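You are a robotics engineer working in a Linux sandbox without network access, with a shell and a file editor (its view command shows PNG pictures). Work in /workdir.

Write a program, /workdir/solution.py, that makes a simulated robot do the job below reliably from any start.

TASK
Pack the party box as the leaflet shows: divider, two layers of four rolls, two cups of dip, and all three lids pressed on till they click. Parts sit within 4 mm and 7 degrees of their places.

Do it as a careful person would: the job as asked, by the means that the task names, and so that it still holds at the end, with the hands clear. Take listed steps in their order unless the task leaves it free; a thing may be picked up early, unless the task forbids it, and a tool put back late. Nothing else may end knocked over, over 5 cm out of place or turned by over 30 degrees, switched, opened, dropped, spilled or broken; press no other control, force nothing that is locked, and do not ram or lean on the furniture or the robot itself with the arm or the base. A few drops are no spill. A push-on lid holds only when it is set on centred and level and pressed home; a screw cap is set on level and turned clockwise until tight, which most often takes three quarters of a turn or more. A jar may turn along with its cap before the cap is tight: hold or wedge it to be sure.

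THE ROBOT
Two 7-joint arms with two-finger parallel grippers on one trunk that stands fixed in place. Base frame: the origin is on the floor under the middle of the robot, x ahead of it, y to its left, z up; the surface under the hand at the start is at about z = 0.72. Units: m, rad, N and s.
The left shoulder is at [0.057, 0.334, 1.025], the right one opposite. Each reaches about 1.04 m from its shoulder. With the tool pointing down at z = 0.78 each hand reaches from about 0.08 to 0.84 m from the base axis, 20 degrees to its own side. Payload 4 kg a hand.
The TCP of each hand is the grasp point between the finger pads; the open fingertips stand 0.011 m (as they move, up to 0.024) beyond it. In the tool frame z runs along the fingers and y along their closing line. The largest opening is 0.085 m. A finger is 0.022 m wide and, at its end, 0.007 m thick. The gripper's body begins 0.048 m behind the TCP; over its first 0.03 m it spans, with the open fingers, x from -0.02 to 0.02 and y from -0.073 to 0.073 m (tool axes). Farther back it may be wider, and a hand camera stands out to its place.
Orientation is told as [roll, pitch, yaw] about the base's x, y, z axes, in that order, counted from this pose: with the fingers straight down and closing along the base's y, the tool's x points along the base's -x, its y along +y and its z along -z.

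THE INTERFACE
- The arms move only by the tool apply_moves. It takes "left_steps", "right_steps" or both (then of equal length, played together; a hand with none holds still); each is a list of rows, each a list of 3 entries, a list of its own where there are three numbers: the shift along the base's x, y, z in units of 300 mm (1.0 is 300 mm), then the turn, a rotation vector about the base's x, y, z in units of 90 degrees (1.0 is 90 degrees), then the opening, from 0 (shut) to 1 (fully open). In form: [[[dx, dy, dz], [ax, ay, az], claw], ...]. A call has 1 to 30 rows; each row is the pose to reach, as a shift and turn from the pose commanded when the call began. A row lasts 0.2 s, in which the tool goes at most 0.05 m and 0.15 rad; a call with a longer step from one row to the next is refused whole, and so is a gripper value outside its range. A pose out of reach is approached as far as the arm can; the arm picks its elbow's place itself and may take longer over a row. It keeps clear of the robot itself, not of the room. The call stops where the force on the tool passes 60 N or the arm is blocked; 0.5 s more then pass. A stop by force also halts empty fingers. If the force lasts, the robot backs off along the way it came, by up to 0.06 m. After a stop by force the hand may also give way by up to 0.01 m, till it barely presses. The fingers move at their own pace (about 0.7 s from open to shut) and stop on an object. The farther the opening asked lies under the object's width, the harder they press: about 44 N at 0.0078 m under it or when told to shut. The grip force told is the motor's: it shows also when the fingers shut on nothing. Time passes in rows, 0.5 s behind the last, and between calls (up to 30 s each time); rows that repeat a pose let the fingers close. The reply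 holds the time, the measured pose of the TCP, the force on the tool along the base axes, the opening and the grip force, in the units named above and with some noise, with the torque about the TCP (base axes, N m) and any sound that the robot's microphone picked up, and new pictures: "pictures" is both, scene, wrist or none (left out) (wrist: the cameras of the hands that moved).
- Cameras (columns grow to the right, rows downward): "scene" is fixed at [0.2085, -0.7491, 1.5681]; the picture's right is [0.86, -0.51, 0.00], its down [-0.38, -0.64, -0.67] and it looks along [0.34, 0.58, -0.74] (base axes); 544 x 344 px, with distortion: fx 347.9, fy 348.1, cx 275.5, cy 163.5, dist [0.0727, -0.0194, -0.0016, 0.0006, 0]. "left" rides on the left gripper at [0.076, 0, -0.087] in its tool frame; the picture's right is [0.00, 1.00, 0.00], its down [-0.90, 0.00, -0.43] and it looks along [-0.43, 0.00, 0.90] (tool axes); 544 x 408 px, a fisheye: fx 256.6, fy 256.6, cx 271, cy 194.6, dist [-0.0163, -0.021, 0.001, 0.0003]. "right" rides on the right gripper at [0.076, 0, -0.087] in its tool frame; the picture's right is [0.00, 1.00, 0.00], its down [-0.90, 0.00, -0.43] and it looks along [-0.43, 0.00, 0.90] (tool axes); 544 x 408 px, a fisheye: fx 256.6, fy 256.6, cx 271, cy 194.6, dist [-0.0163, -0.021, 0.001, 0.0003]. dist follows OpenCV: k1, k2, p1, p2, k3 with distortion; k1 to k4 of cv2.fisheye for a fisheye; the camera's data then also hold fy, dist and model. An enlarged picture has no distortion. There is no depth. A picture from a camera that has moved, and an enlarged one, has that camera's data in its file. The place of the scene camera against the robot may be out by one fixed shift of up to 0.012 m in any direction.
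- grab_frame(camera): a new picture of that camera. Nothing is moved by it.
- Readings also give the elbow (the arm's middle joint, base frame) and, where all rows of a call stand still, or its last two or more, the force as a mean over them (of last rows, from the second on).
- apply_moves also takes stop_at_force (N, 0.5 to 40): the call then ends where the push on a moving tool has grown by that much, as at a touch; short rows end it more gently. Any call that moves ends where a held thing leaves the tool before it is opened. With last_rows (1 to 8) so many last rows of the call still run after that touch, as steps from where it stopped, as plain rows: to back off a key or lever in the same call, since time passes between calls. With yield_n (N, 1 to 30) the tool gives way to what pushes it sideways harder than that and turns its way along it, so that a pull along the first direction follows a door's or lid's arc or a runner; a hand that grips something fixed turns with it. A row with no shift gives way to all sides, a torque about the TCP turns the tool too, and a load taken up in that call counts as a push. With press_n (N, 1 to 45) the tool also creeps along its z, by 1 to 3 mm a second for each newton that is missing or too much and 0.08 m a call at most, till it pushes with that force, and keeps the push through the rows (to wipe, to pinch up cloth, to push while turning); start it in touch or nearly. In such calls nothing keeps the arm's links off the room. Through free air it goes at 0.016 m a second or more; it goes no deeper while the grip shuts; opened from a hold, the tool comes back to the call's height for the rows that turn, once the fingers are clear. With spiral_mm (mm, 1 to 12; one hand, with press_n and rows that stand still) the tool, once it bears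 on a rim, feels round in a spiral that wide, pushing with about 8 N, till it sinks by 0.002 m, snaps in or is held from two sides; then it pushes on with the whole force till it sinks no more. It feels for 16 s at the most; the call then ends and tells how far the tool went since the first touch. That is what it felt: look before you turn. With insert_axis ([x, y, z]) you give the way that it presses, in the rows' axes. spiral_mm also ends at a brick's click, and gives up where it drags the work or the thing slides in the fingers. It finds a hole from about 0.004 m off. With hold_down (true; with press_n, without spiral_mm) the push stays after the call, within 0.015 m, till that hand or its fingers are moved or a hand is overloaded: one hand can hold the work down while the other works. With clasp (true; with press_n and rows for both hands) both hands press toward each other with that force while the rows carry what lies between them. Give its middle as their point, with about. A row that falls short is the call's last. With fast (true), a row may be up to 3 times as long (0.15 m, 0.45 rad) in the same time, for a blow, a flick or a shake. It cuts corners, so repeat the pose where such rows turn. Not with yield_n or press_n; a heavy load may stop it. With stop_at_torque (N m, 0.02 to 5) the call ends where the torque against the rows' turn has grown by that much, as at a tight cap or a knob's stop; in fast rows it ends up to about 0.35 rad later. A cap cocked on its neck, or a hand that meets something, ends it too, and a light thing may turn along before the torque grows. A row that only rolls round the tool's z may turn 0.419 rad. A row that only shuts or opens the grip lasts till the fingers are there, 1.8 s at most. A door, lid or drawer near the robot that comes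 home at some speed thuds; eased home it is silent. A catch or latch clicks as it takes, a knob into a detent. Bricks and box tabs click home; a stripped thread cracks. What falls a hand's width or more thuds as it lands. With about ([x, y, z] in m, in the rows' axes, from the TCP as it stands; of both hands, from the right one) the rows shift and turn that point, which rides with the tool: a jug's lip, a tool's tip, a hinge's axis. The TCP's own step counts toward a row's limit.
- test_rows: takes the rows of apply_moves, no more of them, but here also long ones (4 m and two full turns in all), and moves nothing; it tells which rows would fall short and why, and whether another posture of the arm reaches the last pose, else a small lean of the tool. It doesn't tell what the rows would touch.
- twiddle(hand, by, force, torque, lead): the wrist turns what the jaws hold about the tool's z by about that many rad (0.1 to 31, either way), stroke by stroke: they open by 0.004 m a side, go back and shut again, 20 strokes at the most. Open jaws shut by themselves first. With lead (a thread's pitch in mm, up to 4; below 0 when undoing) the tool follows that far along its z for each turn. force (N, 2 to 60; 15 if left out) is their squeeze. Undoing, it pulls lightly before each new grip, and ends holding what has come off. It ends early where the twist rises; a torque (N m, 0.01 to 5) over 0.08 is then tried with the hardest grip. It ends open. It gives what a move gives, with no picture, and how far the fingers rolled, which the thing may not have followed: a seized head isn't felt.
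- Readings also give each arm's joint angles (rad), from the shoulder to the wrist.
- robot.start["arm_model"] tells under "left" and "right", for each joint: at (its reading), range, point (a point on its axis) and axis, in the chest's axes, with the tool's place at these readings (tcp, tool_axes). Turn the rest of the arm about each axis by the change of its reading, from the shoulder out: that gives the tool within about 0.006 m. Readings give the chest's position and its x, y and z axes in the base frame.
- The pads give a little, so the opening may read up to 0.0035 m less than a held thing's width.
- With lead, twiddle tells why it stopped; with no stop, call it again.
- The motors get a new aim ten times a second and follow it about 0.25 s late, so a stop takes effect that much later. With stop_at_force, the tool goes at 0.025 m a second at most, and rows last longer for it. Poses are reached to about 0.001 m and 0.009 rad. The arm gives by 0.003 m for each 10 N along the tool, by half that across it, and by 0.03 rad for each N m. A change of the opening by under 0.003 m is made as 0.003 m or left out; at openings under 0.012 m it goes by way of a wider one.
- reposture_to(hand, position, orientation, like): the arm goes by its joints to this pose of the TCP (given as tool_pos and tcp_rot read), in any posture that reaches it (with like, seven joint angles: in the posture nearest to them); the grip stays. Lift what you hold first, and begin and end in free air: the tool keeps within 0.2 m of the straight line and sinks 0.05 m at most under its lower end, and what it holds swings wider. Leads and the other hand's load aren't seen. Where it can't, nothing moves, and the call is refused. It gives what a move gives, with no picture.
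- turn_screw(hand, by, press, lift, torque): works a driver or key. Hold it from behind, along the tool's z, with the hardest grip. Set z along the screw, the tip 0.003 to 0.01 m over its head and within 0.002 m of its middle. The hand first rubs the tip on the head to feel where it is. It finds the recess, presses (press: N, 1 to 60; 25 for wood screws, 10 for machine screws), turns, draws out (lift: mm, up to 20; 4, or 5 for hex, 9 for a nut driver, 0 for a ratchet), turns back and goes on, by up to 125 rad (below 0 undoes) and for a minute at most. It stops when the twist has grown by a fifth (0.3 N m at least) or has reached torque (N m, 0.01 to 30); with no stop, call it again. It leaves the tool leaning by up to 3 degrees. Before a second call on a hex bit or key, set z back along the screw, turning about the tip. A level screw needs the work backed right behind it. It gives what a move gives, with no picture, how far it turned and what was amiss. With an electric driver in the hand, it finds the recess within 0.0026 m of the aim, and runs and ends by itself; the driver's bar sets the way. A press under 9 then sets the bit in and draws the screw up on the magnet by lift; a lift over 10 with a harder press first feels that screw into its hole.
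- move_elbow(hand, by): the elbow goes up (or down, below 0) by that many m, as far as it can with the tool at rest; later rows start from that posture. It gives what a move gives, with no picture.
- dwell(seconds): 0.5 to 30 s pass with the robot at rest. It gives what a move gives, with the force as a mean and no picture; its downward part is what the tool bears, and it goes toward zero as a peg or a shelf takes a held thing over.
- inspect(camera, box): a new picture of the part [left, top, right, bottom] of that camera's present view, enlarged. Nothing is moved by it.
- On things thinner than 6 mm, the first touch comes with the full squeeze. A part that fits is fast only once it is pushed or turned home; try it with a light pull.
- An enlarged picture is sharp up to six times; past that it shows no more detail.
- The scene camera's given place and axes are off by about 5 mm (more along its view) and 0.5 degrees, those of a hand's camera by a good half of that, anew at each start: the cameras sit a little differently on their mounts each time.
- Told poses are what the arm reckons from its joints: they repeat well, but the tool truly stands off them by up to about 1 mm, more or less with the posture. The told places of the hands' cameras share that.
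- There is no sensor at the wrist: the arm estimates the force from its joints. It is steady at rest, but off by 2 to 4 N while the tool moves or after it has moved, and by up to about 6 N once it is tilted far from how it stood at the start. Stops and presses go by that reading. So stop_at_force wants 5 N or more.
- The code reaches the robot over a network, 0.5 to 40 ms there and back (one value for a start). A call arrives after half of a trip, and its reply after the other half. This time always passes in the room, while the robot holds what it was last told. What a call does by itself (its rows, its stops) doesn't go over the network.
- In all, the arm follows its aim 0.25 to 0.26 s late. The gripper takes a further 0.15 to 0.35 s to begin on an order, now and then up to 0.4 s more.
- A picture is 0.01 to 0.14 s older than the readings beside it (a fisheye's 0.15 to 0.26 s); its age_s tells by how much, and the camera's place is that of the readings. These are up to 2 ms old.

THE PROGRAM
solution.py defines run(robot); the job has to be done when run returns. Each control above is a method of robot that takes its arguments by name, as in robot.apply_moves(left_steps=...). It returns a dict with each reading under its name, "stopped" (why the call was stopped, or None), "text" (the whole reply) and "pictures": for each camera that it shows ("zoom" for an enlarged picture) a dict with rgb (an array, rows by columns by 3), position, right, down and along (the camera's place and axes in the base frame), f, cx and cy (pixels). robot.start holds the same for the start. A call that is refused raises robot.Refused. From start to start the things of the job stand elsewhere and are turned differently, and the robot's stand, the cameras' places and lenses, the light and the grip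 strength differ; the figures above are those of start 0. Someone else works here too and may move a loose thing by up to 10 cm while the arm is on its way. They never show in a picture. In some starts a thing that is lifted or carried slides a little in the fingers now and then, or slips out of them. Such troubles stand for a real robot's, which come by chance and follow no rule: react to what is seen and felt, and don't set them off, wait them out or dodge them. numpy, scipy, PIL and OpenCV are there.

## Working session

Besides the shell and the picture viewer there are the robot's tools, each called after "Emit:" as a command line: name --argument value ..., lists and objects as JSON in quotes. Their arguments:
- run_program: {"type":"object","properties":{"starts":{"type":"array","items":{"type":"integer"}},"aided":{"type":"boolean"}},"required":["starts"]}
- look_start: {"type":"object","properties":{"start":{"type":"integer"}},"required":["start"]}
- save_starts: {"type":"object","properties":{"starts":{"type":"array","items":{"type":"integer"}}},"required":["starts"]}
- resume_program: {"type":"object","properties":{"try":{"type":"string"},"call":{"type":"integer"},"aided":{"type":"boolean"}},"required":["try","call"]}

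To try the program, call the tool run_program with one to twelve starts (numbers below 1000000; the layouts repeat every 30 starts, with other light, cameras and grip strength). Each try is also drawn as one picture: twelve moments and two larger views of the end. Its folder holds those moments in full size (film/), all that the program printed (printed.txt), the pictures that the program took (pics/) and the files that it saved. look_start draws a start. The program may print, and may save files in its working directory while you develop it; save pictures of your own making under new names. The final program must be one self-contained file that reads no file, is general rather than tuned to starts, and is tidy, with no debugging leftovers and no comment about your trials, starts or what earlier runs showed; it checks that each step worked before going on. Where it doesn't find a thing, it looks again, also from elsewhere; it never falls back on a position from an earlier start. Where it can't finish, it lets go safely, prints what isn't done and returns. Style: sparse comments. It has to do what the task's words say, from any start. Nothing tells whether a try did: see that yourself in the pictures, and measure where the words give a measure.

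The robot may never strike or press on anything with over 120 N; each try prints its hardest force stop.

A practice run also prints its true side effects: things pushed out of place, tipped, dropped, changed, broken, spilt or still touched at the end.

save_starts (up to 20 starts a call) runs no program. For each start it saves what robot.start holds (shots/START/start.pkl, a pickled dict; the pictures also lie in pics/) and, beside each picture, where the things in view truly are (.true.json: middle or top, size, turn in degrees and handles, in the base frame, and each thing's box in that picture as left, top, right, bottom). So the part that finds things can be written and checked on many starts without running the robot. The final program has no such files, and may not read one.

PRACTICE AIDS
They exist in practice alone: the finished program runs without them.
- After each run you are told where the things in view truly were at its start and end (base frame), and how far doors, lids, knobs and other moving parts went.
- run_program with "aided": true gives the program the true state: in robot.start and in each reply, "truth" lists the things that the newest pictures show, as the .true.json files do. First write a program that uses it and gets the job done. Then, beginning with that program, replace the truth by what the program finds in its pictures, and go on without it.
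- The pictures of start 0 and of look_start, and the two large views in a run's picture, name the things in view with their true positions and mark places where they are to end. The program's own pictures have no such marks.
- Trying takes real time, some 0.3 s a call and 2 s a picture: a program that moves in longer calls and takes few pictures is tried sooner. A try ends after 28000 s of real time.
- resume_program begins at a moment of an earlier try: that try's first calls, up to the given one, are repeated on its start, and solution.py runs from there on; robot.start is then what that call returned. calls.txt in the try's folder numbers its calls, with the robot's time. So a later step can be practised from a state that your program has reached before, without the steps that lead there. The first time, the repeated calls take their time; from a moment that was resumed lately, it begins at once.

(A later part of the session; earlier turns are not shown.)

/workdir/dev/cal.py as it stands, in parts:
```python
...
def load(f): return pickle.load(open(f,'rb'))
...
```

Emit:
run_program --starts '[0]' --aided true

```text
start 0: the program ran to its end; ended at 103 s after 98 calls; force stops 0; side effects: none; picture: runs/010_start0/film.png
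truly, at the start (base frame, m): party box middle [0.577, -0.145, 0.751], turned -84.0 degrees; divider middle [0.505, -0.537, 0.751], turned -90.0 degrees; fluted liner middle [0.668, -0.345, 0.737], turned -90.0 degrees; fried party roll middle [0.667, 0.275, 0.734], turned 0.0 degrees; fried party roll middle [0.667, 0.22, 0.734], turned 0.0 degrees; fried party roll middle [0.667, 0.165, 0.734], turned 0.0 degrees; fried party roll middle [0.667, 0.11, 0.734], turned 0.0 degrees; fluted liner middle [0.668, -0.495, 0.737], turned -90.0 degrees; fried party roll middle [0.56, 0.275, 0.734], turned 0.0 degrees; fried party roll middle [0.56, 0.22, 0.734], turned 0.0 degrees; fried party roll middle [0.56, 0.165, 0.734], turned 0.0 degrees; fried party roll middle [0.56, 0.11, 0.734], turned 0.0 degrees; dip cup middle [0.468, 0.269, 0.742], turned -90.0 degrees; dip cup middle [0.468, 0.196, 0.742], turned -90.0 degrees; cup lid middle [0.468, 0.123, 0.728], turned -90.0 degrees; cup lid middle [0.468, 0.05, 0.728], turned -90.0 degrees
truly, at the end (base frame, m): party box middle [0.577, -0.145, 0.751], turned -84.0 degrees; divider middle [0.505, -0.537, 0.751], turned -90.0 degrees; fluted liner middle [0.668, -0.345, 0.737], turned -90.0 degrees; fried party roll middle [0.667, 0.275, 0.734], turned 0.0 degrees; fried party roll middle [0.667, 0.22, 0.734], turned 0.0 degrees; fried party roll middle [0.667, 0.165, 0.734], turned 0.0 degrees; fried party roll middle [0.667, 0.11, 0.734], turned 0.0 degrees; fluted liner middle [0.668, -0.495, 0.737], turned -90.0 degrees; fried party roll middle [0.56, 0.275, 0.734], turned 0.0 degrees; fried party roll middle [0.56, 0.22, 0.734], turned 0.0 degrees; fried party roll middle [0.56, 0.165, 0.734], turned 0.0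 degrees; fried party roll middle [0.56, 0.11, 0.734], turned 0.0 degrees; dip cup middle [0.468, 0.269, 0.742], turned -90.0 degrees; dip cup middle [0.468, 0.196, 0.742], turned -90.0 degrees; cup lid middle [0.488, 0.196, 0.76], turned -88.0 degrees; cup lid middle [0.468, 0.05, 0.728], turned -90.0 degrees
749, 0.774])]
off0.0 [('dip cup', [0.468, 0.196, 0.742], 0, [0.724, 0.76]), ('cup lid', [0.484, 0.197, 0.761], 17, [0.749, 0.774])]
above 65.9 [467.7 196.2 800.5] [ 0.3  0.2 90.2] F [-1.63  0.53  0.62] w 0.0195 0.1 []
press 67.0 [468.1 196.1 799.4] [ 0.3  0.2 90.2] F [-1.89  0.78  1.21] w 0.0195 0.0 []
press 68.1 [468.  196.1 798.5] [ 0.3  0.2 90.2] F [-2.17  0.96  1.28] w 0.0195 0.1 []
press 69.3 [468.1 196.1 797.4] [ 0.3  0.2 90.2] F [-1.93  0.77  1.11] w 0.0195 0.0 []
press 70.4 [468.  196.1 796.2] [ 0.3  0.2 90.2] F [-1.64  0.64  0.89] w 0.0195 0.0 []
press 71.5 [468.  195.9 795.3] [ 0.3  0.2 90.2] F [-1.56  0.24  1.37] w 0.0195 0.0 []
press 72.6 [467.9 196.  794.4] [ 0.3  0.2 90.2] F [-1.59 -0.1   1.51] w 0.0195 0.0 []
press 73.8 [468.  195.9 793.4] [ 0.3  0.2 90.2] F [-1.42  0.29  1.62] w 0.0195 0.1 []
press 74.9 [467.8 196.  792.2] [ 0.3  0.2 90.2] F [-1.28  0.7   1.28] w 0.0195 0.2 []
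press 76.0 [467.8 195.9 791.4] [ 0.2  0.2 90.2] F [-0.71  0.69  0.84] w 0.0195 0.2 []
press 77.1 [467.9 195.8 791.1] [ 0.2  0.2 90.2] F [-1.07  1.11  2.47] w 0.0195 0.4 []
press 78.3 [468.  195.8 791. ] [ 0.2  0.2 90.2] F [-1.2   1.22  3.38] w 0.0195 0.3 []
press 79.4 [468.  195.7 790.9] [ 0.1  0.2 90.2] F [-1.71  1.46  5.39] w 0.0195 0.1 []
press 80.5 [468.2 195.8 790.7] [ 0.1  0.2 90.2] F [-2.26  1.69  7.52] w 0.0195 0.5 []
press 81.6 [468.4 195.7 790.6] [ 0.1  0.2 90.2] F [-2.81  1.93  9.68] w 0.02 1.1 []
pressed [('dip cup', [0.468, 0.196, 0.742], 0, [0.724, 0.76]), ('cup lid', [0.486, 0.196, 0.761], 18, [0.748, 0.774])]
rim 88.0 [491.5 268.9 784.5] [ 0.2  0.1 89.9] F [-0.92 -2.06 -1.13] w 0.0145 0.2 []
rim 89.2 [491.8 268.8 783.8] [ 0.2  0.1 89.9] F [-0.84 -1.68 -0.15] w 0.0145 0.3 []
rim 90.3 [491.9 268.8 783.7] [ 0.3  0.1 89.9] F [-1.46 -1.43  3.32] w 0.0145 0.4 []
rim 91.4 [492.  268.9 783.6] [ 0.3  0.1 89.9] F [-1.95 -1.28  5.5 ] w 0.0145 0.6 []
rim 92.5 [492.2 268.9 783.5] [ 0.3  0.1 89.9] F [-2.88 -1.06  9.72] w 0.0145 1.5 []
rim [('dip cup', [0.468, 0.269, 0.742], 0, [0.724, 0.76])]
pinch 0.008 93.9 [492.7 268.5 784.5] [-0.3 -0.2 90. ] F [-2.72 -0.8  10.99] w 0.0075 0.8 []
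pinch 0.004 95.5 [492.3 268.7 784.6] [-0.1  0.  90. ] F [-2.86 -0.9  10.62] w 0.0035 0.2 []
pinch 0.001 96.9 [493.3 268.9 784.5] [-0.4  0.  90. ] F [-1.08 -1.64 11.11] w 0.0 35.5 []
lift 98.2 [491.5 268.8 798.8] [-0.1  0.  90. ] F [-0.15 -0.62  0.34] w 0.0 35.1 []
rimlift [('dip cup', [0.468, 0.269, 0.742], 0, [0.724, 0.76])]
rimend [('dip cup', [0.468, 0.269, 0.742], 0, [0.724, 0.76])]
```

```bash
cd /workdir; ls; ls runs; cat dev/lib1.py; echo ------; tail -n +$(wc -l < dev/lib1.py) solution.py
```

```text
dev
pics
runs
shots
solution.py
start0
002_start1
004_start0
005_start0
006_start0
007_start0
007_start17
007_start2
008_start0
009_start0
010_start0
import numpy as np, cv2, pickle
from scipy.spatial.transform import Rotation as Rot
from scipy.optimize import least_squares
def rot(yaw=0,pitch=0,roll=0):
    return Rot.from_euler('xy',[roll,pitch],degrees=True)*Rot.from_euler('z',yaw,degrees=True)
def tip(w): return 0.011+np.sqrt(0.0575**2-(0.037-(0.0853-w)/2)**2)-0.044
DOWN=Rot.from_euler('y',np.pi)
class Arm:
    def __init__(s,robot,h):
        s.r=robot; s.h=h; s.last=robot.start; s.w=0.085; s.m=robot.start['arm_model'][h]; s.chest=np.array(robot.start['chest position'])
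    @property
    def p(s): return np.array(s.last[s.h+'_tool_pos'])
    @property
    def R(s): return Rot.from_euler('xyz',s.last[s.h+'_tcp_rot'])
    @property
    def q(s): return np.array(s.last[s.h+'_joint angles'])
    @property
    def F(s): return np.array(s.last.get(s.h+'_mean force',s.last[s.h+'_wrist_force']))
    def info(s,t=''):
        L=s.last;h=s.h
        ex=[l for l in L['text'].split('\n') if not l.startswith(('left_','right_','chest','clock','left j','right j','stops so','truth'))]
        print(t,L['clock'],np.round(s.p*1e3,1),np.round(np.degrees(L[h+'_tcp_rot']),1),'F',s.F,'w',L[h+'_gripper_width'],L[h+'_gripper_force'],ex)
    def fk(s,q):
        p=np.array(s.m['tcp']); R=Rot.from_matrix(np.array(s.m['tool_axes']).T)
        for i in range(6,-1,-1):
            D=Rot.from_rotvec(np.array(s.m['axis'][i])*(q[i]-s.m['at'][i])); o=np.array(s.m['point'][i]); p=o+D.apply(p-o); R=D*R
        return p+s.chest,R*DOWN.inv()
    def ik(s,p,R):
        def f(q):
            a,b=s.fk(q); return np.r_[a-p,0.3*(b*R.inv()).as_rotvec(),0.002*q[2]]
        r=least_squares(f,[0,0.6,0,1.4,0,1.1,0]); return r.x,np.linalg.norm(r.fun[:6])
    def posture(s,p,R):
        q,e=s.ik(np.array(p),R)
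        s.last=s.r.reposture_to(hand=s.h,position=list(map(float,p)),orientation=R.as_euler('xyz').tolist(),like=q.tolist()); return q
    def rows(s,rows,**kw):
        s.last=s.r.apply_moves(**{s.h+'_steps':[[(np.array(d)/0.3).tolist(),(np.array(v)/(np.pi/2)).tolist(),float(min(1,max(0,w/0.0853)))] for d,v,w in rows]},**kw); return s.last
    def go(s,p=None,R=None,w=None,step=0.04,hold=0,**kw):
        if w is not None: s.w=w
        p=s.p if p is None else np.array(p,float); R=s.R if R is None else R
        while True:
            d=p-s.p; rv=(R*s.R.inv()).as_rotvec()
            n=int(max(1,np.ceil(np.linalg.norm(d)/step),np.ceil(np.linalg.norm(rv)/0.14))); m=min(n,30-hold)
            rows=[(d*(i+1)/n,rv*(i+1)/n,s.w) for i in range(m)]
            s.rows(rows+[rows[-1]]*(hold if m==n else 0),**kw)
            if s.last['stopped'] or m==n: break
        if s.last['stopped'] and 'stop_at_force' not in kw: print('STOPPED',s.last['stopped'])
        return s.last
    def by(s,d,**kw): return s.go(s.p+d,**kw)
    def grip(s,w,n=1):
        s.w=w; return s.rows([(np.zeros(3),np.zeros(3),w)]*n)
    def save(s,name,pic):
        cv2.imwrite(name+'.png',pic['rgb'][:,:,::-1]); pickle.dump((pic,{k:v for k,v in s.last.items() if k!='pictures'}),open(name+'.pkl','wb'))
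    def snap(s,name,cam=None):
        o=s.r.grab_frame(camera=cam or s.h); s.pic=o['pictures'][cam or s.h]; s.truth=o.get('truth'); s.save(name,s.pic); return s.pic
    def look(s,P,size,name):
        c=s.pic; u,v=project(c,P)[0]; half=max(8,0.5*size/np.linalg.norm(np.array(P)-c['position'])*c['f'])
        o=s.r.inspect(camera=s.h,box=[int(a) for a in [max(0,u-half),max(0,v-half),min(543,u+half),min(407,v+half)]]); s.save(name,o['pictures']['zoom']); return o['pictures']['zoom']
def project(c,P):
    P=np.atleast_2d(P)-c['position']
    x,y,z=P@c['right'],P@c['down'],P@c['along']
    fy=c.get('fy',c['f']); m=c.get('model')
    if m=='fisheye':
        r=np.hypot(x,y); t=np.arctan2(r,z); k=c['dist']
        td=t*(1+k[0]*t**2+k[1]*t**4+k[2]*t**6+k[3]*t**8); s=td/np.maximum(r,1e-9)
        u,v=x*s,y*s
    else:
        u,v=x/z,y/z
        if m=='radial':
            k1,k2,p1,p2,k3=c['dist']; r2=u*u+v*v; q=1+k1*r2+k2*r2**2+k3*r2**3
            u,v=u*q+2*p1*u*v+p2*(r2+2*u*u),v*q+p1*(r2+2*v*v)+2*p2*u*v
    return np.stack([c['f']*u+c['cx'],fy*v+c['cy']],-1)
------
    return np.stack([c['f']*u+c['cx'],fy*v+c['cy']],-1)

def run(robot):
    L,R=Arm(robot,'left'),Arm(robot,'right')
    R.go([0.45,-0.3,1.05]); L.posture([0.47,0.2,0.95],rot(180)); a=L; Y=rot(180)
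    def tr(n,P,pic=True):
        a.snap(n); 
        if pic: a.look(P,0.09,n+'z')
        T=[t for t in a.truth if 'cup' in t['name'] and np.hypot(t['centre'][0]-P[0],t['centre'][1]-P[1])<0.03]
        print(n,[(t['name'],t['centre'],t['tilt'],t['foot_top_z']) for t in T]); return T
    def fine(p,R=Y):
        a.go(p,R,hold=2); a.go(p,R,hold=1)
    Y=rot(90)
    def pick(x,y,ztip,w):
        a.go([x,y,0.81],Y,w=0.07); fine([x,y,ztip+tip(0.056)],Y); a.grip(0.059); a.grip(w,2); a.go([x,y,0.81],Y)
    C=np.array([0.468,0.196,0.76]); 
    lid=(0.468,0.123,0.7295)
    for off in (0.008,0.004,0.002,0.0):
        pick(*lid,0.054)
        a.go([C[0]+off,C[1],0.80],Y); fine([C[0]+off,C[1],0.7665+tip(0.056)],Y); a.grip(0.06); a.grip(0.07); a.by([0,0,0.03],hold=3)
        T=tr(f'off{off}',C); l=[t for t in T if t['name']=='cup lid'][0]; C[:2]=[t for t in T if t['name']!='cup lid'][0]['centre'][:2]
        lid=(l['centre'][0],l['centre'][1],l['centre'][2]+0.001)
    a.go([C[0],C[1],0.81],Y,w=0.02); a.go([C[0],C[1],l['foot_top_z'][1]+0.002+tip(0.02)],Y,hold=2); a.info('above')
    for i in range(14):
        a.rows([([0,0,-0.001],[0,0,0],0.02)]*3); a.info('press')
        if 'click' in a.last['text'] or abs(a.F[2])>40: break
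    a.by([0,0,0.05],w=0.07,hold=3); tr('pressed',C)
    # rim pinch
    C=np.array([0.468,0.269,0.76])
    a.go([C[0]+0.0235,C[1],0.80],Y,w=0.014); fine([C[0]+0.0235,C[1],0.762+tip(0.014)],Y)
    for i in range(5):
        a.rows([([0,0,-0.0015],[0,0,0],0.014)]*3); a.info('rim')
        if a.F[2]>6: break
    tr('rim',C)
    for w in (0.008,0.004,0.001): a.grip(w,2); a.info(f'pinch {w}')
    a.by([0,0,0.02],hold=3); a.info('lift'); tr('rimlift',C)
    a.by([0,0,-0.02],hold=2); a.grip(0.012); a.by([0,0,0.04],hold=3); tr('rimend',C)
```

```bash
cd /workdir; cat dev/cal.py; echo -----; cat dev/cal2.py; echo ----; cat dev/m.py; cat runs/010_start0/printed.txt | head -100; ls runs/010_start0
```

```text
import sys,pickle,glob,numpy as np,cv2
sys.path.insert(0,'/workdir/dev')
from lib0 import *
from scipy.optimize import least_squares
def load(f): return pickle.load(open(f,'rb'))
def axes(c):
    M=np.array([c['right'],c['down'],c['along']]).T
    u,_,vt=np.linalg.svd(M); return u@vt
def unproj(c,uv):
    uv=np.atleast_2d(uv).astype(float)
    x=(uv[:,0]-c['cx'])/c['f']; y=(uv[:,1]-c['cy'])/c.get('fy',c['f'])
    if c.get('model')=='fisheye':
        td=np.hypot(x,y); t=td.copy(); k=c['dist']
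        for _ in range(12): t=td/(1+k[0]*t**2+k[1]*t**4+k[2]*t**6+k[3]*t**8)
        s=np.sin(t)/np.maximum(td,1e-9); d=np.stack([x*s,y*s,np.cos(t)],1)
    else: d=np.stack([x,y,np.ones_like(x)],1)
    return d/np.linalg.norm(d,axis=1,keepdims=True)
def fixed(c,x):
    o=dict(c); M=axes(c); o['position']=c['position']+M@x[:3]; M=M@Rot.from_rotvec(x[3:6]).as_matrix()
    o['right'],o['down'],o['along']=M.T; return o
def feats(c,z=0.727,res=0.0008):
    cx,cy=c['position'][:2]; H=c['position'][2]-z; r=1.25*H
    xs=np.arange(cx-r,cx+r,res); ys=np.arange(cy-r,cy+r,res)
    X,Y=np.meshgrid(xs,ys); uv=project(c,np.stack([X.ravel(),Y.ravel(),np.full(X.size,z)],1)).astype(np.float32).reshape(*X.shape,2)
    g=cv2.remap(c['rgb'],uv[...,0],uv[...,1],cv2.INTER_CUBIC).max(2)
    u,v=uv[...,0]-c['cx'],uv[...,1]-c['cy']
    m=(np.hypot(u,v)<245)&(uv[...,1]>5)&((v<25)|((abs(u)<75)&(v<140)))
    g=cv2.createCLAHE(3,(6,6)).apply(g)
    k,d=cv2.SIFT_create(contrastThreshold=0.015).detectAndCompute(g,m.astype(np.uint8))
    pts=np.array([p.pt for p in k]); P=np.c_[xs[0]+(pts[:,0]-.25)*res,ys[0]+(pts[:,1]-.25)*res,np.full(len(pts),z)]
    D=(P-c['position'])@axes(c); D/=np.linalg.norm(D,axis=1,keepdims=True)
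    return P,D,d
def calib(cs):
    F=[feats(c) for c in cs]; I=[];J=[];A=[];B=[]
    for i in range(len(cs)):
        for j in range(i):
            ms=cv2.BFMatcher().knnMatch(F[i][2],F[j][2],k=2)
            for m,n in ms:
                if m.distance<0.75*n.distance and np.linalg.norm(F[i][0][m.queryIdx]-F[j][0][m.trainIdx])<0.012:
                    I.append(i);J.append(j);A.append(F[i][1][m.queryIdx]);B.append(F[j][1][m.trainIdx])
    I,J,A,B=map(np.array,(I,J,A,B)); M=np.array([axes(c) for c in cs]); p=np.array([c['position'] for c in cs])
    def tri(x):
        R=M@Rot.from_rotvec(x[3:6]).as_matrix(); o=p+M@x[:3]
        a=np.einsum('nij,nj->ni',R[I],A); b=np.einsum('nij,nj->ni',R[J],B); n=np.cross(a,b); s=np.linalg.norm(n,axis=1)
        w=o[J]-o[I]; t=np.einsum('ni,ni->n',np.cross(w,b),n)/s**2
        return np.einsum('ni,ni->n',w,n)/s, o[I]+a*t[:,None]
    x=np.zeros(6)
    for sc in(0.002,0.0005,0.0002):
        r=least_squares(lambda x:tri(x)[0],x,loss='cauchy',f_scale=sc,x_scale=[1e-3]*3+[3e-3]*3); x=r.x
    e,P=tri(x); print(len(e),'med',np.median(abs(e))*1e3,'x',np.round(x[:3]*1e3,2),np.round(np.degrees(x[3:]),3))
    h,b=np.histogram(P[:,2],np.arange(0.714,0.75,0.001)); print(dict(zip(np.round(b,3).tolist(),h.tolist())))
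    return x
if __name__=='__main__':
    cs=[load(f'/workdir/runs/005_start0/v{k}.pkl')[0] for k in range(14)]
    x=calib(cs); np.save('/workdir/dev/x005.npy',x)
    calib(cs[:8]); calib(cs[8:]); calib(cs[::2]); calib(cs[1::2])
-----
import sys; sys.path.insert(0,'/workdir/dev')
from cal import *
from scipy.ndimage import map_coordinates, gaussian_filter1d
def rect(a,b,z,step=0.004,cut=0.008):
    P=[];N=[]
    for s in(-1,1):
        for t in np.arange(-a+cut,a-cut+1e-6,step): P.append([t,s*b,z]);N.append([0,s,0])
        for t in np.arange(-b+cut,b-cut+1e-6,step): P.append([s*a,t,z]);N.append([s,0,0])
    return np.array(P),np.array(N,float)
def Rz(a): return Rot.from_euler('z',a).as_matrix()
def proj(c,P): return project(c,P.reshape(-1,3)).reshape(*P.shape[:-1],2)-0.5
def prof(c,g,P,N,offs):
    T=np.cross(N,[0,0,1]); Q=P[:,None,None]+N[:,None,None]*offs[None,:,None,None]+T[:,None,None]*np.linspace(-.0015,.0015,5)[None,None,:,None]
    uv=proj(c,Q); return map_coordinates(g,[uv[...,1],uv[...,0]],order=1,cval=np.nan).mean(2)
def ridge(c,g,P,N,w,hw=0.001):
    d=1e-4; offs=np.arange(-w-0.003,w+0.003+1e-9,d); I=prof(c,g,P,N,offs); ok=np.isfinite(I).all(1); I=np.nan_to_num(I)
    G=gaussian_filter1d(I,3,axis=1,order=1); k=int(round(hw/d))
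    up=np.roll(G,k,1); dn=-np.roll(G,-k,1); S=np.sqrt(np.maximum(up,0)*np.maximum(dn,0)); S[:,abs(offs)>w]=0
    j=S.argmax(1); n=np.arange(len(j)); s=S[n,j]
    def peak(A,j0):
        J=j0[:,None]+np.arange(-6,7); J=J[n,A[n[:,None],J].argmax(1)]; a,b,cc=A[n,J-1],A[n,J],A[n,J+1]
        return offs[J]+d*np.clip(0.5*(a-cc)/np.minimum(a-2*b+cc,-1e-9),-1,1)
    j=np.clip(j,20,len(offs)-21); t0,t1=peak(G,j-k),peak(-G,j+k)
    return (t0+t1)/2,ok&(s>0.8),t1-t0
def fitall(cs,x,box,free,ws=(0.006,0.003,0.0012,0.0008),verbose=True):
    q=np.r_[x,box]; P0,N0=rect(0.1015,0.0615,0)
    def pts(q): return (P0+N0*(abs(N0[:,:1])*q[10]+abs(N0[:,1:2])*q[11]))@Rz(q[8]).T+[q[6],q[7],q[9]],N0@Rz(q[8]).T
    for w in ws:
        obs=[]; P,N=pts(q)
        for c in cs:
            f=fixed(c,q); t,ok,wd=ridge(f,c['rgb'][:,:,1:].mean(2),P,N,w)
            uv=proj(f,P+N*t[:,None]); T=np.cross(N,[0,0,1]); e=proj(f,P+N*t[:,None]+T*1e-3)-uv; n=np.c_[e[:,1],-e[:,0]]; n/=np.linalg.norm(n,axis=1,keepdims=True)
            sc=np.einsum('ij,ij->i',proj(f,P+N*(t[:,None]+1e-3))-uv,n); obs.append((ok,uv[ok],(n/sc[:,None])[ok],np.median(wd[ok])))
        def res(v,split=False):
            qq=q.copy(); qq[free]=v; P,_=pts(qq)
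            r=[np.einsum('ij,ij->i',proj(fixed(c,qq),P[o[0]])-o[1],o[2]) for c,o in zip(cs,obs)]
            return r if split else np.concatenate(r)
        r=least_squares(res,q[free],loss='cauchy',f_scale=max(0.2,w*200),x_scale=1e-3); q[free]=r.x
    if verbose: print('mount',np.round(q[:3]*1e3,2),np.round(np.degrees(q[3:6]),3),'box',np.round(q[6:8]*1e3,2),np.round(np.degrees(q[8]),2),np.round(q[9:]*1e3,2),'med',np.round([np.median(abs(a)) for a in res(r.x,True)],2),'w',np.round(obs[0][3]*1e3,2))
    return q
if __name__=='__main__':
  D='/workdir/runs/006_start0/'
  b0=[0.577,-0.145,np.radians(-84),0.782,0,0]
  for suf in('','_z'):
    cs=[load(D+f'c{k}{suf}.pkl')[0] for k in range(14)]
    q=fitall(cs,np.zeros(6),b0,list(range(12)))
    if suf: np.save('/workdir/dev/x006.npy',q[:6])
    for c in cs: fitall([c],q[:6],q[6:],[6,7,8,9],ws=(0.002,0.001))
    fitall(cs[:6],np.zeros(6),np.r_[b0[:4],q[10:]],list(range(9)))
    fitall(cs[6:11],np.zeros(6),np.r_[b0[:4],q[10:]],list(range(9)))
  for i in range(4): fitall([load(D+f's{i}.pkl')[0]],q[:6],q[6:],[6,7,8,9],ws=(0.003,0.001))
----
import sys,cv2,numpy as np
# montage: out cols scale files...
out,cols,sc=sys.argv[1],int(sys.argv[2]),float(sys.argv[3])
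ims=[]
for f in sys.argv[4:]:
    rot=f.endswith('@'); f=f.rstrip('@')
    im=cv2.imread(f)
    if rot: im=im[::-1,::-1].copy()
    im=cv2.resize(im,None,fx=sc,fy=sc,interpolation=cv2.INTER_CUBIC if sc>=1 else cv2.INTER_AREA)
    cv2.putText(im,f.split('/')[-1][:-4],(3,14),0,0.5,(0,255,255),1)
    ims.append(im)
H=max(i.shape[0] for i in ims);W=max(i.shape[1] for i in ims)
ims=[np.pad(i,((0,H-i.shape[0]),(0,W-i.shape[1]),(0,0))) for i in ims]
while len(ims)%cols: ims.append(ims[0]*0)
cv2.imwrite(out,np.vstack([np.hstack(ims[i:i+cols]) for i in range(0,len(ims),cols)]))
off0.008 [('dip cup', [0.468, 0.196, 0.742], 0, [0.724, 0.76]), ('cup lid', [0.477, 0.196, 0.763], 15, [0.751, 0.774])]
off0.004 [('dip cup', [0.468, 0.196, 0.742], 0, [0.724, 0.76]), ('cup lid', [0.48, 0.196, 0.762], 16, [0.75, 0.774])]
off0.002 [('dip cup', [0.468, 0.196, 0.742], 0, [0.724, 0.76]), ('cup lid', [0.482, 0.196, 0.762], 17, [0.749, 0.774])]
off0.0 [('dip cup', [0.468, 0.196, 0.742], 0, [0.724, 0.76]), ('cup lid', [0.484, 0.197, 0.761], 17, [0.749, 0.774])]
above 65.9 [467.7 196.2 800.5] [ 0.3  0.2 90.2] F [-1.63  0.53  0.62] w 0.0195 0.1 []
press 67.0 [468.1 196.1 799.4] [ 0.3  0.2 90.2] F [-1.89  0.78  1.21] w 0.0195 0.0 []
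press 68.1 [468.  196.1 798.5] [ 0.3  0.2 90.2] F [-2.17  0.96  1.28] w 0.0195 0.1 []
press 69.3 [468.1 196.1 797.4] [ 0.3  0.2 90.2] F [-1.93  0.77  1.11] w 0.0195 0.0 []
press 70.4 [468.  196.1 796.2] [ 0.3  0.2 90.2] F [-1.64  0.64  0.89] w 0.0195 0.0 []
press 71.5 [468.  195.9 795.3] [ 0.3  0.2 90.2] F [-1.56  0.24  1.37] w 0.0195 0.0 []
press 72.6 [467.9 196.  794.4] [ 0.3  0.2 90.2] F [-1.59 -0.1   1.51] w 0.0195 0.0 []
press 73.8 [468.  195.9 793.4] [ 0.3  0.2 90.2] F [-1.42  0.29  1.62] w 0.0195 0.1 []
press 74.9 [467.8 196.  792.2] [ 0.3  0.2 90.2] F [-1.28  0.7   1.28] w 0.0195 0.2 []
press 76.0 [467.8 195.9 791.4] [ 0.2  0.2 90.2] F [-0.71  0.69  0.84] w 0.0195 0.2 []
press 77.1 [467.9 195.8 791.1] [ 0.2  0.2 90.2] F [-1.07  1.11  2.47] w 0.0195 0.4 []
press 78.3 [468.  195.8 791. ] [ 0.2  0.2 90.2] F [-1.2   1.22  3.38] w 0.0195 0.3 []
press 79.4 [468.  195.7 790.9] [ 0.1  0.2 90.2] F [-1.71  1.46  5.39] w 0.0195 0.1 []
press 80.5 [468.2 195.8 790.7] [ 0.1  0.2 90.2] F [-2.26  1.69  7.52] w 0.0195 0.5 []
press 81.6 [468.4 195.7 790.6] [ 0.1  0.2 90.2] F [-2.81  1.93  9.68] w 0.02 1.1 []
pressed [('dip cup', [0.468, 0.196, 0.742], 0, [0.724, 0.76]), ('cup lid', [0.486, 0.196, 0.761], 18, [0.748, 0.774])]
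rim 88.0 [491.5 268.9 784.5] [ 0.2  0.1 89.9] F [-0.92 -2.06 -1.13] w 0.0145 0.2 []
rim 89.2 [491.8 268.8 783.8] [ 0.2  0.1 89.9] F [-0.84 -1.68 -0.15] w 0.0145 0.3 []
rim 90.3 [491.9 268.8 783.7] [ 0.3  0.1 89.9] F [-1.46 -1.43  3.32] w 0.0145 0.4 []
rim 91.4 [492.  268.9 783.6] [ 0.3  0.1 89.9] F [-1.95 -1.28  5.5 ] w 0.0145 0.6 []
rim 92.5 [492.2 268.9 783.5] [ 0.3  0.1 89.9] F [-2.88 -1.06  9.72] w 0.0145 1.5 []
rim [('dip cup', [0.468, 0.269, 0.742], 0, [0.724, 0.76])]
pinch 0.008 93.9 [492.7 268.5 784.5] [-0.3 -0.2 90. ] F [-2.72 -0.8  10.99] w 0.0075 0.8 []
pinch 0.004 95.5 [492.3 268.7 784.6] [-0.1  0.  90. ] F [-2.86 -0.9  10.62] w 0.0035 0.2 []
pinch 0.001 96.9 [493.3 268.9 784.5] [-0.4  0.  90. ] F [-1.08 -1.64 11.11] w 0.0 35.5 []
lift 98.2 [491.5 268.8 798.8] [-0.1  0.  90. ] F [-0.15 -0.62  0.34] w 0.0 35.1 []
rimlift [('dip cup', [0.468, 0.269, 0.742], 0, [0.724, 0.76])]
rimend [('dip cup', [0.468, 0.269, 0.742], 0, [0.724, 0.76])]
calls.txt
film
film.png
off0.0.pkl
off0.0.png
off0.002.pkl
off0.002.png
off0.002z.pkl
off0.002z.png
off0.004.pkl
off0.004.png
off0.004z.pkl
off0.004z.png
off0.008.pkl
off0.008.png
off0.008z.pkl
off0.008z.png
off0.0z.pkl
off0.0z.png
pics
pressed.pkl
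pressed.png
pressedz.pkl
pressedz.png
printed.txt
rim.pkl
rim.png
rimend.pkl
rimend.png
rimendz.pkl
rimendz.png
rimlift.pkl
rimlift.png
rimliftz.pkl
rimliftz.png
rimz.pkl
rimz.png
solution.py
```

View /workdir/start0/pics/000_scene.png

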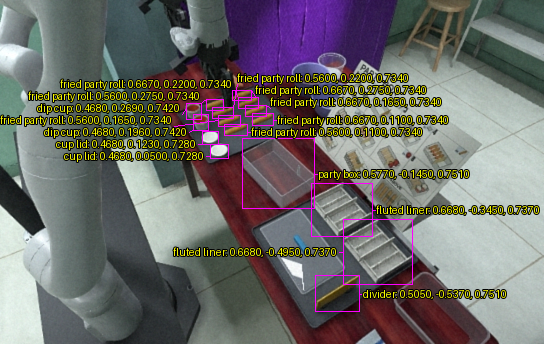

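```bash
cd /workdir; ls pics | head -50; python3 dev/m.py pics/m.png 3 0.8 runs/010_start0/off0.008z.png runs/010_start0/off0.0z.png runs/010_start0/pressedz.png runs/010_start0/rimz.png runs/010_start0/rimendz.png runs/010_start0/off0.0.png; cat shots/0/pics/000_scene.true.json | head -c 2500
```

```text
{"time_s": 0.0, "things": [{"name": "party box", "centre": [0.577, -0.145, 0.751], "size": [0.205, 0.125, 0.062], "yaw": -84.0, "tilt": 0, "foot_top_z": [0.72, 0.782], "box": [242, 138, 314, 208]}, {"name": "divider", "centre": [0.505, -0.537, 0.751], "size": [0.003, 0.118, 0.054], "yaw": -90.0, "tilt": 0, "foot_top_z": [0.724, 0.778], "box": [315, 275, 359, 311]}, {"name": "fluted liner", "centre": [0.668, -0.345, 0.737], "size": [0.127, 0.114, 0.026], "yaw": -90.0, "tilt": 0, "foot_top_z": [0.724, 0.75], "box": [311, 183, 372, 236]}, {"name": "fried party roll", "centre": [0.667, 0.275, 0.734], "size": [0.084, 0.021, 0.02], "yaw": 0.0, "tilt": 0, "foot_top_z": [0.724, 0.744], "box": [232, 90, 251, 100]}, {"name": "fried party roll", "centre": [0.667, 0.22, 0.734], "size": [0.084, 0.021, 0.02], "yaw": 0.0, "tilt": 0, "foot_top_z": [0.724, 0.744], "box": [238, 97, 258, 108]}, {"name": "fried party roll", "centre": [0.667, 0.165, 0.734], "size": [0.084, 0.021, 0.02], "yaw": 0.0, "tilt": 0, "foot_top_z": [0.724, 0.744], "box": [245, 105, 266, 116]}, {"name": "fried party roll", "centre": [0.667, 0.11, 0.734], "size": [0.084, 0.021, 0.02], "yaw": 0.0, "tilt": 0, "foot_top_z": [0.724, 0.744], "box": [252, 113, 273, 125]}, {"name": "fluted liner", "centre": [0.668, -0.495, 0.737], "size": [0.127, 0.114, 0.026], "yaw": -90.0, "tilt": 0, "foot_top_z": [0.724, 0.75], "box": [343, 219, 412, 284]}, {"name": "fried party roll", "centre": [0.56, 0.275, 0.734], "size": [0.084, 0.021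, 0.02], "yaw": 0.0, "tilt": 0, "foot_top_z": [0.724, 0.744], "box": [206, 99, 223, 110]}, {"name": "fried party roll", "centre": [0.56, 0.22, 0.734], "size": [0.084, 0.021, 0.02], "yaw": 0.0, "tilt": 0, "foot_top_z": [0.724, 0.744], "box": [212, 107, 233, 118]}, {"name": "fried party roll", "centre": [0.56, 0.165, 0.734], "size": [0.084, 0.021, 0.02], "yaw": 0.0, "tilt": 0, "foot_top_z": [0.724, 0.744], "box": [218, 115, 240, 126]}, {"name": "fried party roll", "centre": [0.56, 0.11, 0.734], "size": [0.084, 0.021, 0.02], "yaw": 0.0, "tilt": 0, "foot_top_z": [0.724, 0.744], "box": [224, 124, 247, 135]}, {"name": "dip cup", "centre": [0.468, 0.269, 0.742], "size": [0.051, 0.051, 0.036], "yaw": -90.0, "tilt": 0, "foot_top_z": [0.724, 0.76], "box": [186, 103, 201, 119]}, {"name": "dip cup", "centre": [0.468, 0.196, 0.742], "size": [0.051, 0.051, 0.036], "yaw": -90.0, "tilt": 0, "foot_top_z": [0.724, 0.76], "box": [193, 114, 208, 130]}, {"name": "cup lid", "centre": [0.468, 0.123, 0.728], "size"
```

View /workdir/pics/m.png

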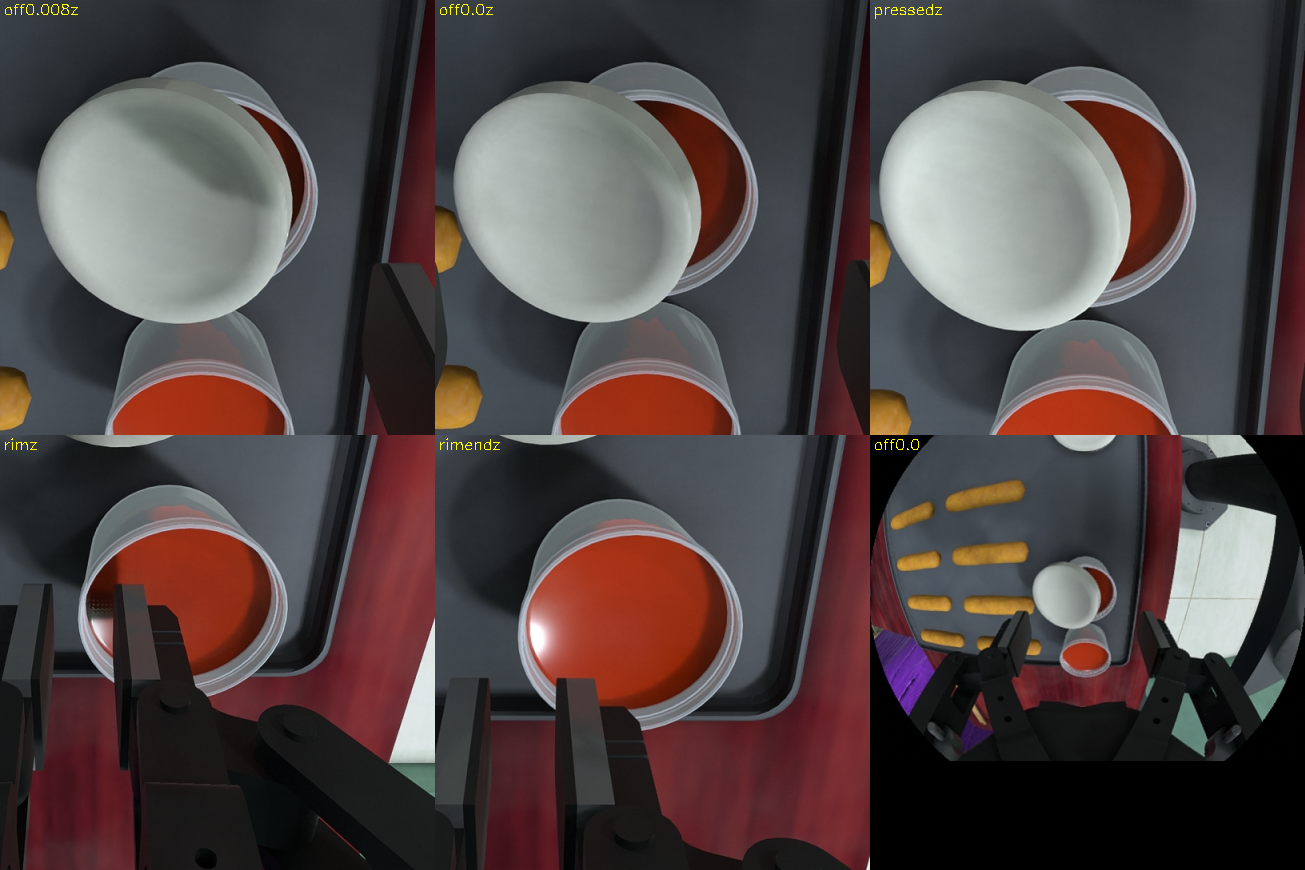

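```bash
cd /workdir; ls pics runs/002_start1 runs/004_start0 runs/009_start0 runs/008_start0 | head -150; ls start0 start0/pics; python3 -c "
import json
d=json.load(open('shots/0/pics/000_scene.true.json'))
print([k for k in d]); 
for t in d['things']: print(t)
" | tail -8
```

```text
pics:
m.png

runs/002_start1:
pics

runs/004_start0:
box.pkl
box.png
boxz.pkl
boxz.png
boxz1.pkl
boxz1.png
boxz2.pkl
boxz2.png
calls.txt
cups.pkl
cups.png
cupsz.pkl
cupsz.png
divz.pkl
divz.png
film
film.png
leaf_r.pkl
leaf_r.png
leaf_r1.pkl
leaf_r1.png
leaf_r2.pkl
leaf_r2.png
leaf_r3.pkl
leaf_r3.png
leaf_scene.pkl
leaf_scene.png
lid.pkl
lid.png
lidz.pkl
lidz.png
liner.pkl
liner.png
linerz.pkl
linerz.png
pics
printed.txt
rollz.pkl
rollz.png
solution.py

runs/008_start0:
calls.txt
end.pkl
end.png
endz.pkl
endz.png
film
film.png
fp.pkl
fp.png
fp1.pkl
fp1.png
fp2.pkl
fp2.png
fp3.pkl
fp3.png
pics
printed.txt
r0.pkl
r0.png
r0z.pkl
r0z.png
r1.pkl
r1.png
r10.pkl
r10.png
r10z.pkl
r10z.png
r11.pkl
r11.png
r11z.pkl
r11z.png
r1z.pkl
r1z.png
r2.pkl
r2.png
r2z.pkl
r2z.png
r3.pkl
r3.png
r3z.pkl
r3z.png
r4.pkl
r4.png
r4z.pkl
r4z.png
r5.pkl
r5.png
r5z.pkl
r5z.png
r6.pkl
r6.png
r6z.pkl
r6z.png
r7.pkl
r7.png
r7z.pkl
r7z.png
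r8.pkl
r8.png
r8z.pkl
r8z.png
r9.pkl
r9.png
r9z.pkl
r9z.png
solution.py

runs/009_start0:
a.pkl
a.png
az.pkl
az.png
calls.txt
film
film.png
pics
printed.txt
solution.py
w0.017.pkl
w0.017.png
w0.017z.pkl
w0.017z.png
w0.021.pkl
w0.021.png
w0.021z.pkl
w0.021z.png
w0.024.pkl
w0.024.png
w0.024z.pkl
w0.024z.png
w0.03.pkl
w0.03.png
w0.03z.pkl
w0.03z.png
start0:
pics

start0/pics:
000_left.json
000_left.png
000_right.json
000_right.png
000_scene.json
000_scene.png
{'name': 'fried party roll', 'centre': [0.56, 0.275, 0.734], 'size': [0.084, 0.021, 0.02], 'yaw': 0.0, 'tilt': 0, 'foot_top_z': [0.724, 0.744], 'box': [206, 99, 223, 110]}
{'name': 'fried party roll', 'centre': [0.56, 0.22, 0.734], 'size': [0.084, 0.021, 0.02], 'yaw': 0.0, 'tilt': 0, 'foot_top_z': [0.724, 0.744], 'box': [212, 107, 233, 118]}
{'name': 'fried party roll', 'centre': [0.56, 0.165, 0.734], 'size': [0.084, 0.021, 0.02], 'yaw': 0.0, 'tilt': 0, 'foot_top_z': [0.724, 0.744], 'box': [218, 115, 240, 126]}
{'name': 'fried party roll', 'centre': [0.56, 0.11, 0.734], 'size': [0.084, 0.021, 0.02], 'yaw': 0.0, 'tilt': 0, 'foot_top_z': [0.724, 0.744], 'box': [224, 124, 247, 135]}
{'name': 'dip cup', 'centre': [0.468, 0.269, 0.742], 'size': [0.051, 0.051, 0.036], 'yaw': -90.0, 'tilt': 0, 'foot_top_z': [0.724, 0.76], 'box': [186, 103, 201, 119]}
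{'name': 'dip cup', 'centre': [0.468, 0.196, 0.742], 'size': [0.051, 0.051, 0.036], 'yaw': -90.0, 'tilt': 0, 'foot_top_z': [0.724, 0.76], 'box': [193, 114, 208, 130]}
{'name': 'cup lid', 'centre': [0.468, 0.123, 0.728], 'size': [0.056, 0.056, 0.009], 'yaw': -90.0, 'tilt': 0, 'foot_top_z': [0.724, 0.733], 'box': [202, 131, 218, 144]}
{'name': 'cup lid', 'centre': [0.468, 0.05, 0.728], 'size': [0.056, 0.056, 0.009], 'yaw': -90.0, 'tilt': 0, 'foot_top_z': [0.724, 0.733], 'box': [210, 144, 228, 158]}
```

```bash
cd /workdir; python3 dev/m.py pics/m.png 3 1.0 runs/004_start0/leaf_r1.png runs/004_start0/leaf_r2.png runs/004_start0/leaf_r3.png runs/004_start0/boxz.png runs/004_start0/lidz.png runs/004_start0/linerz.png
```

```text
(no output)
```

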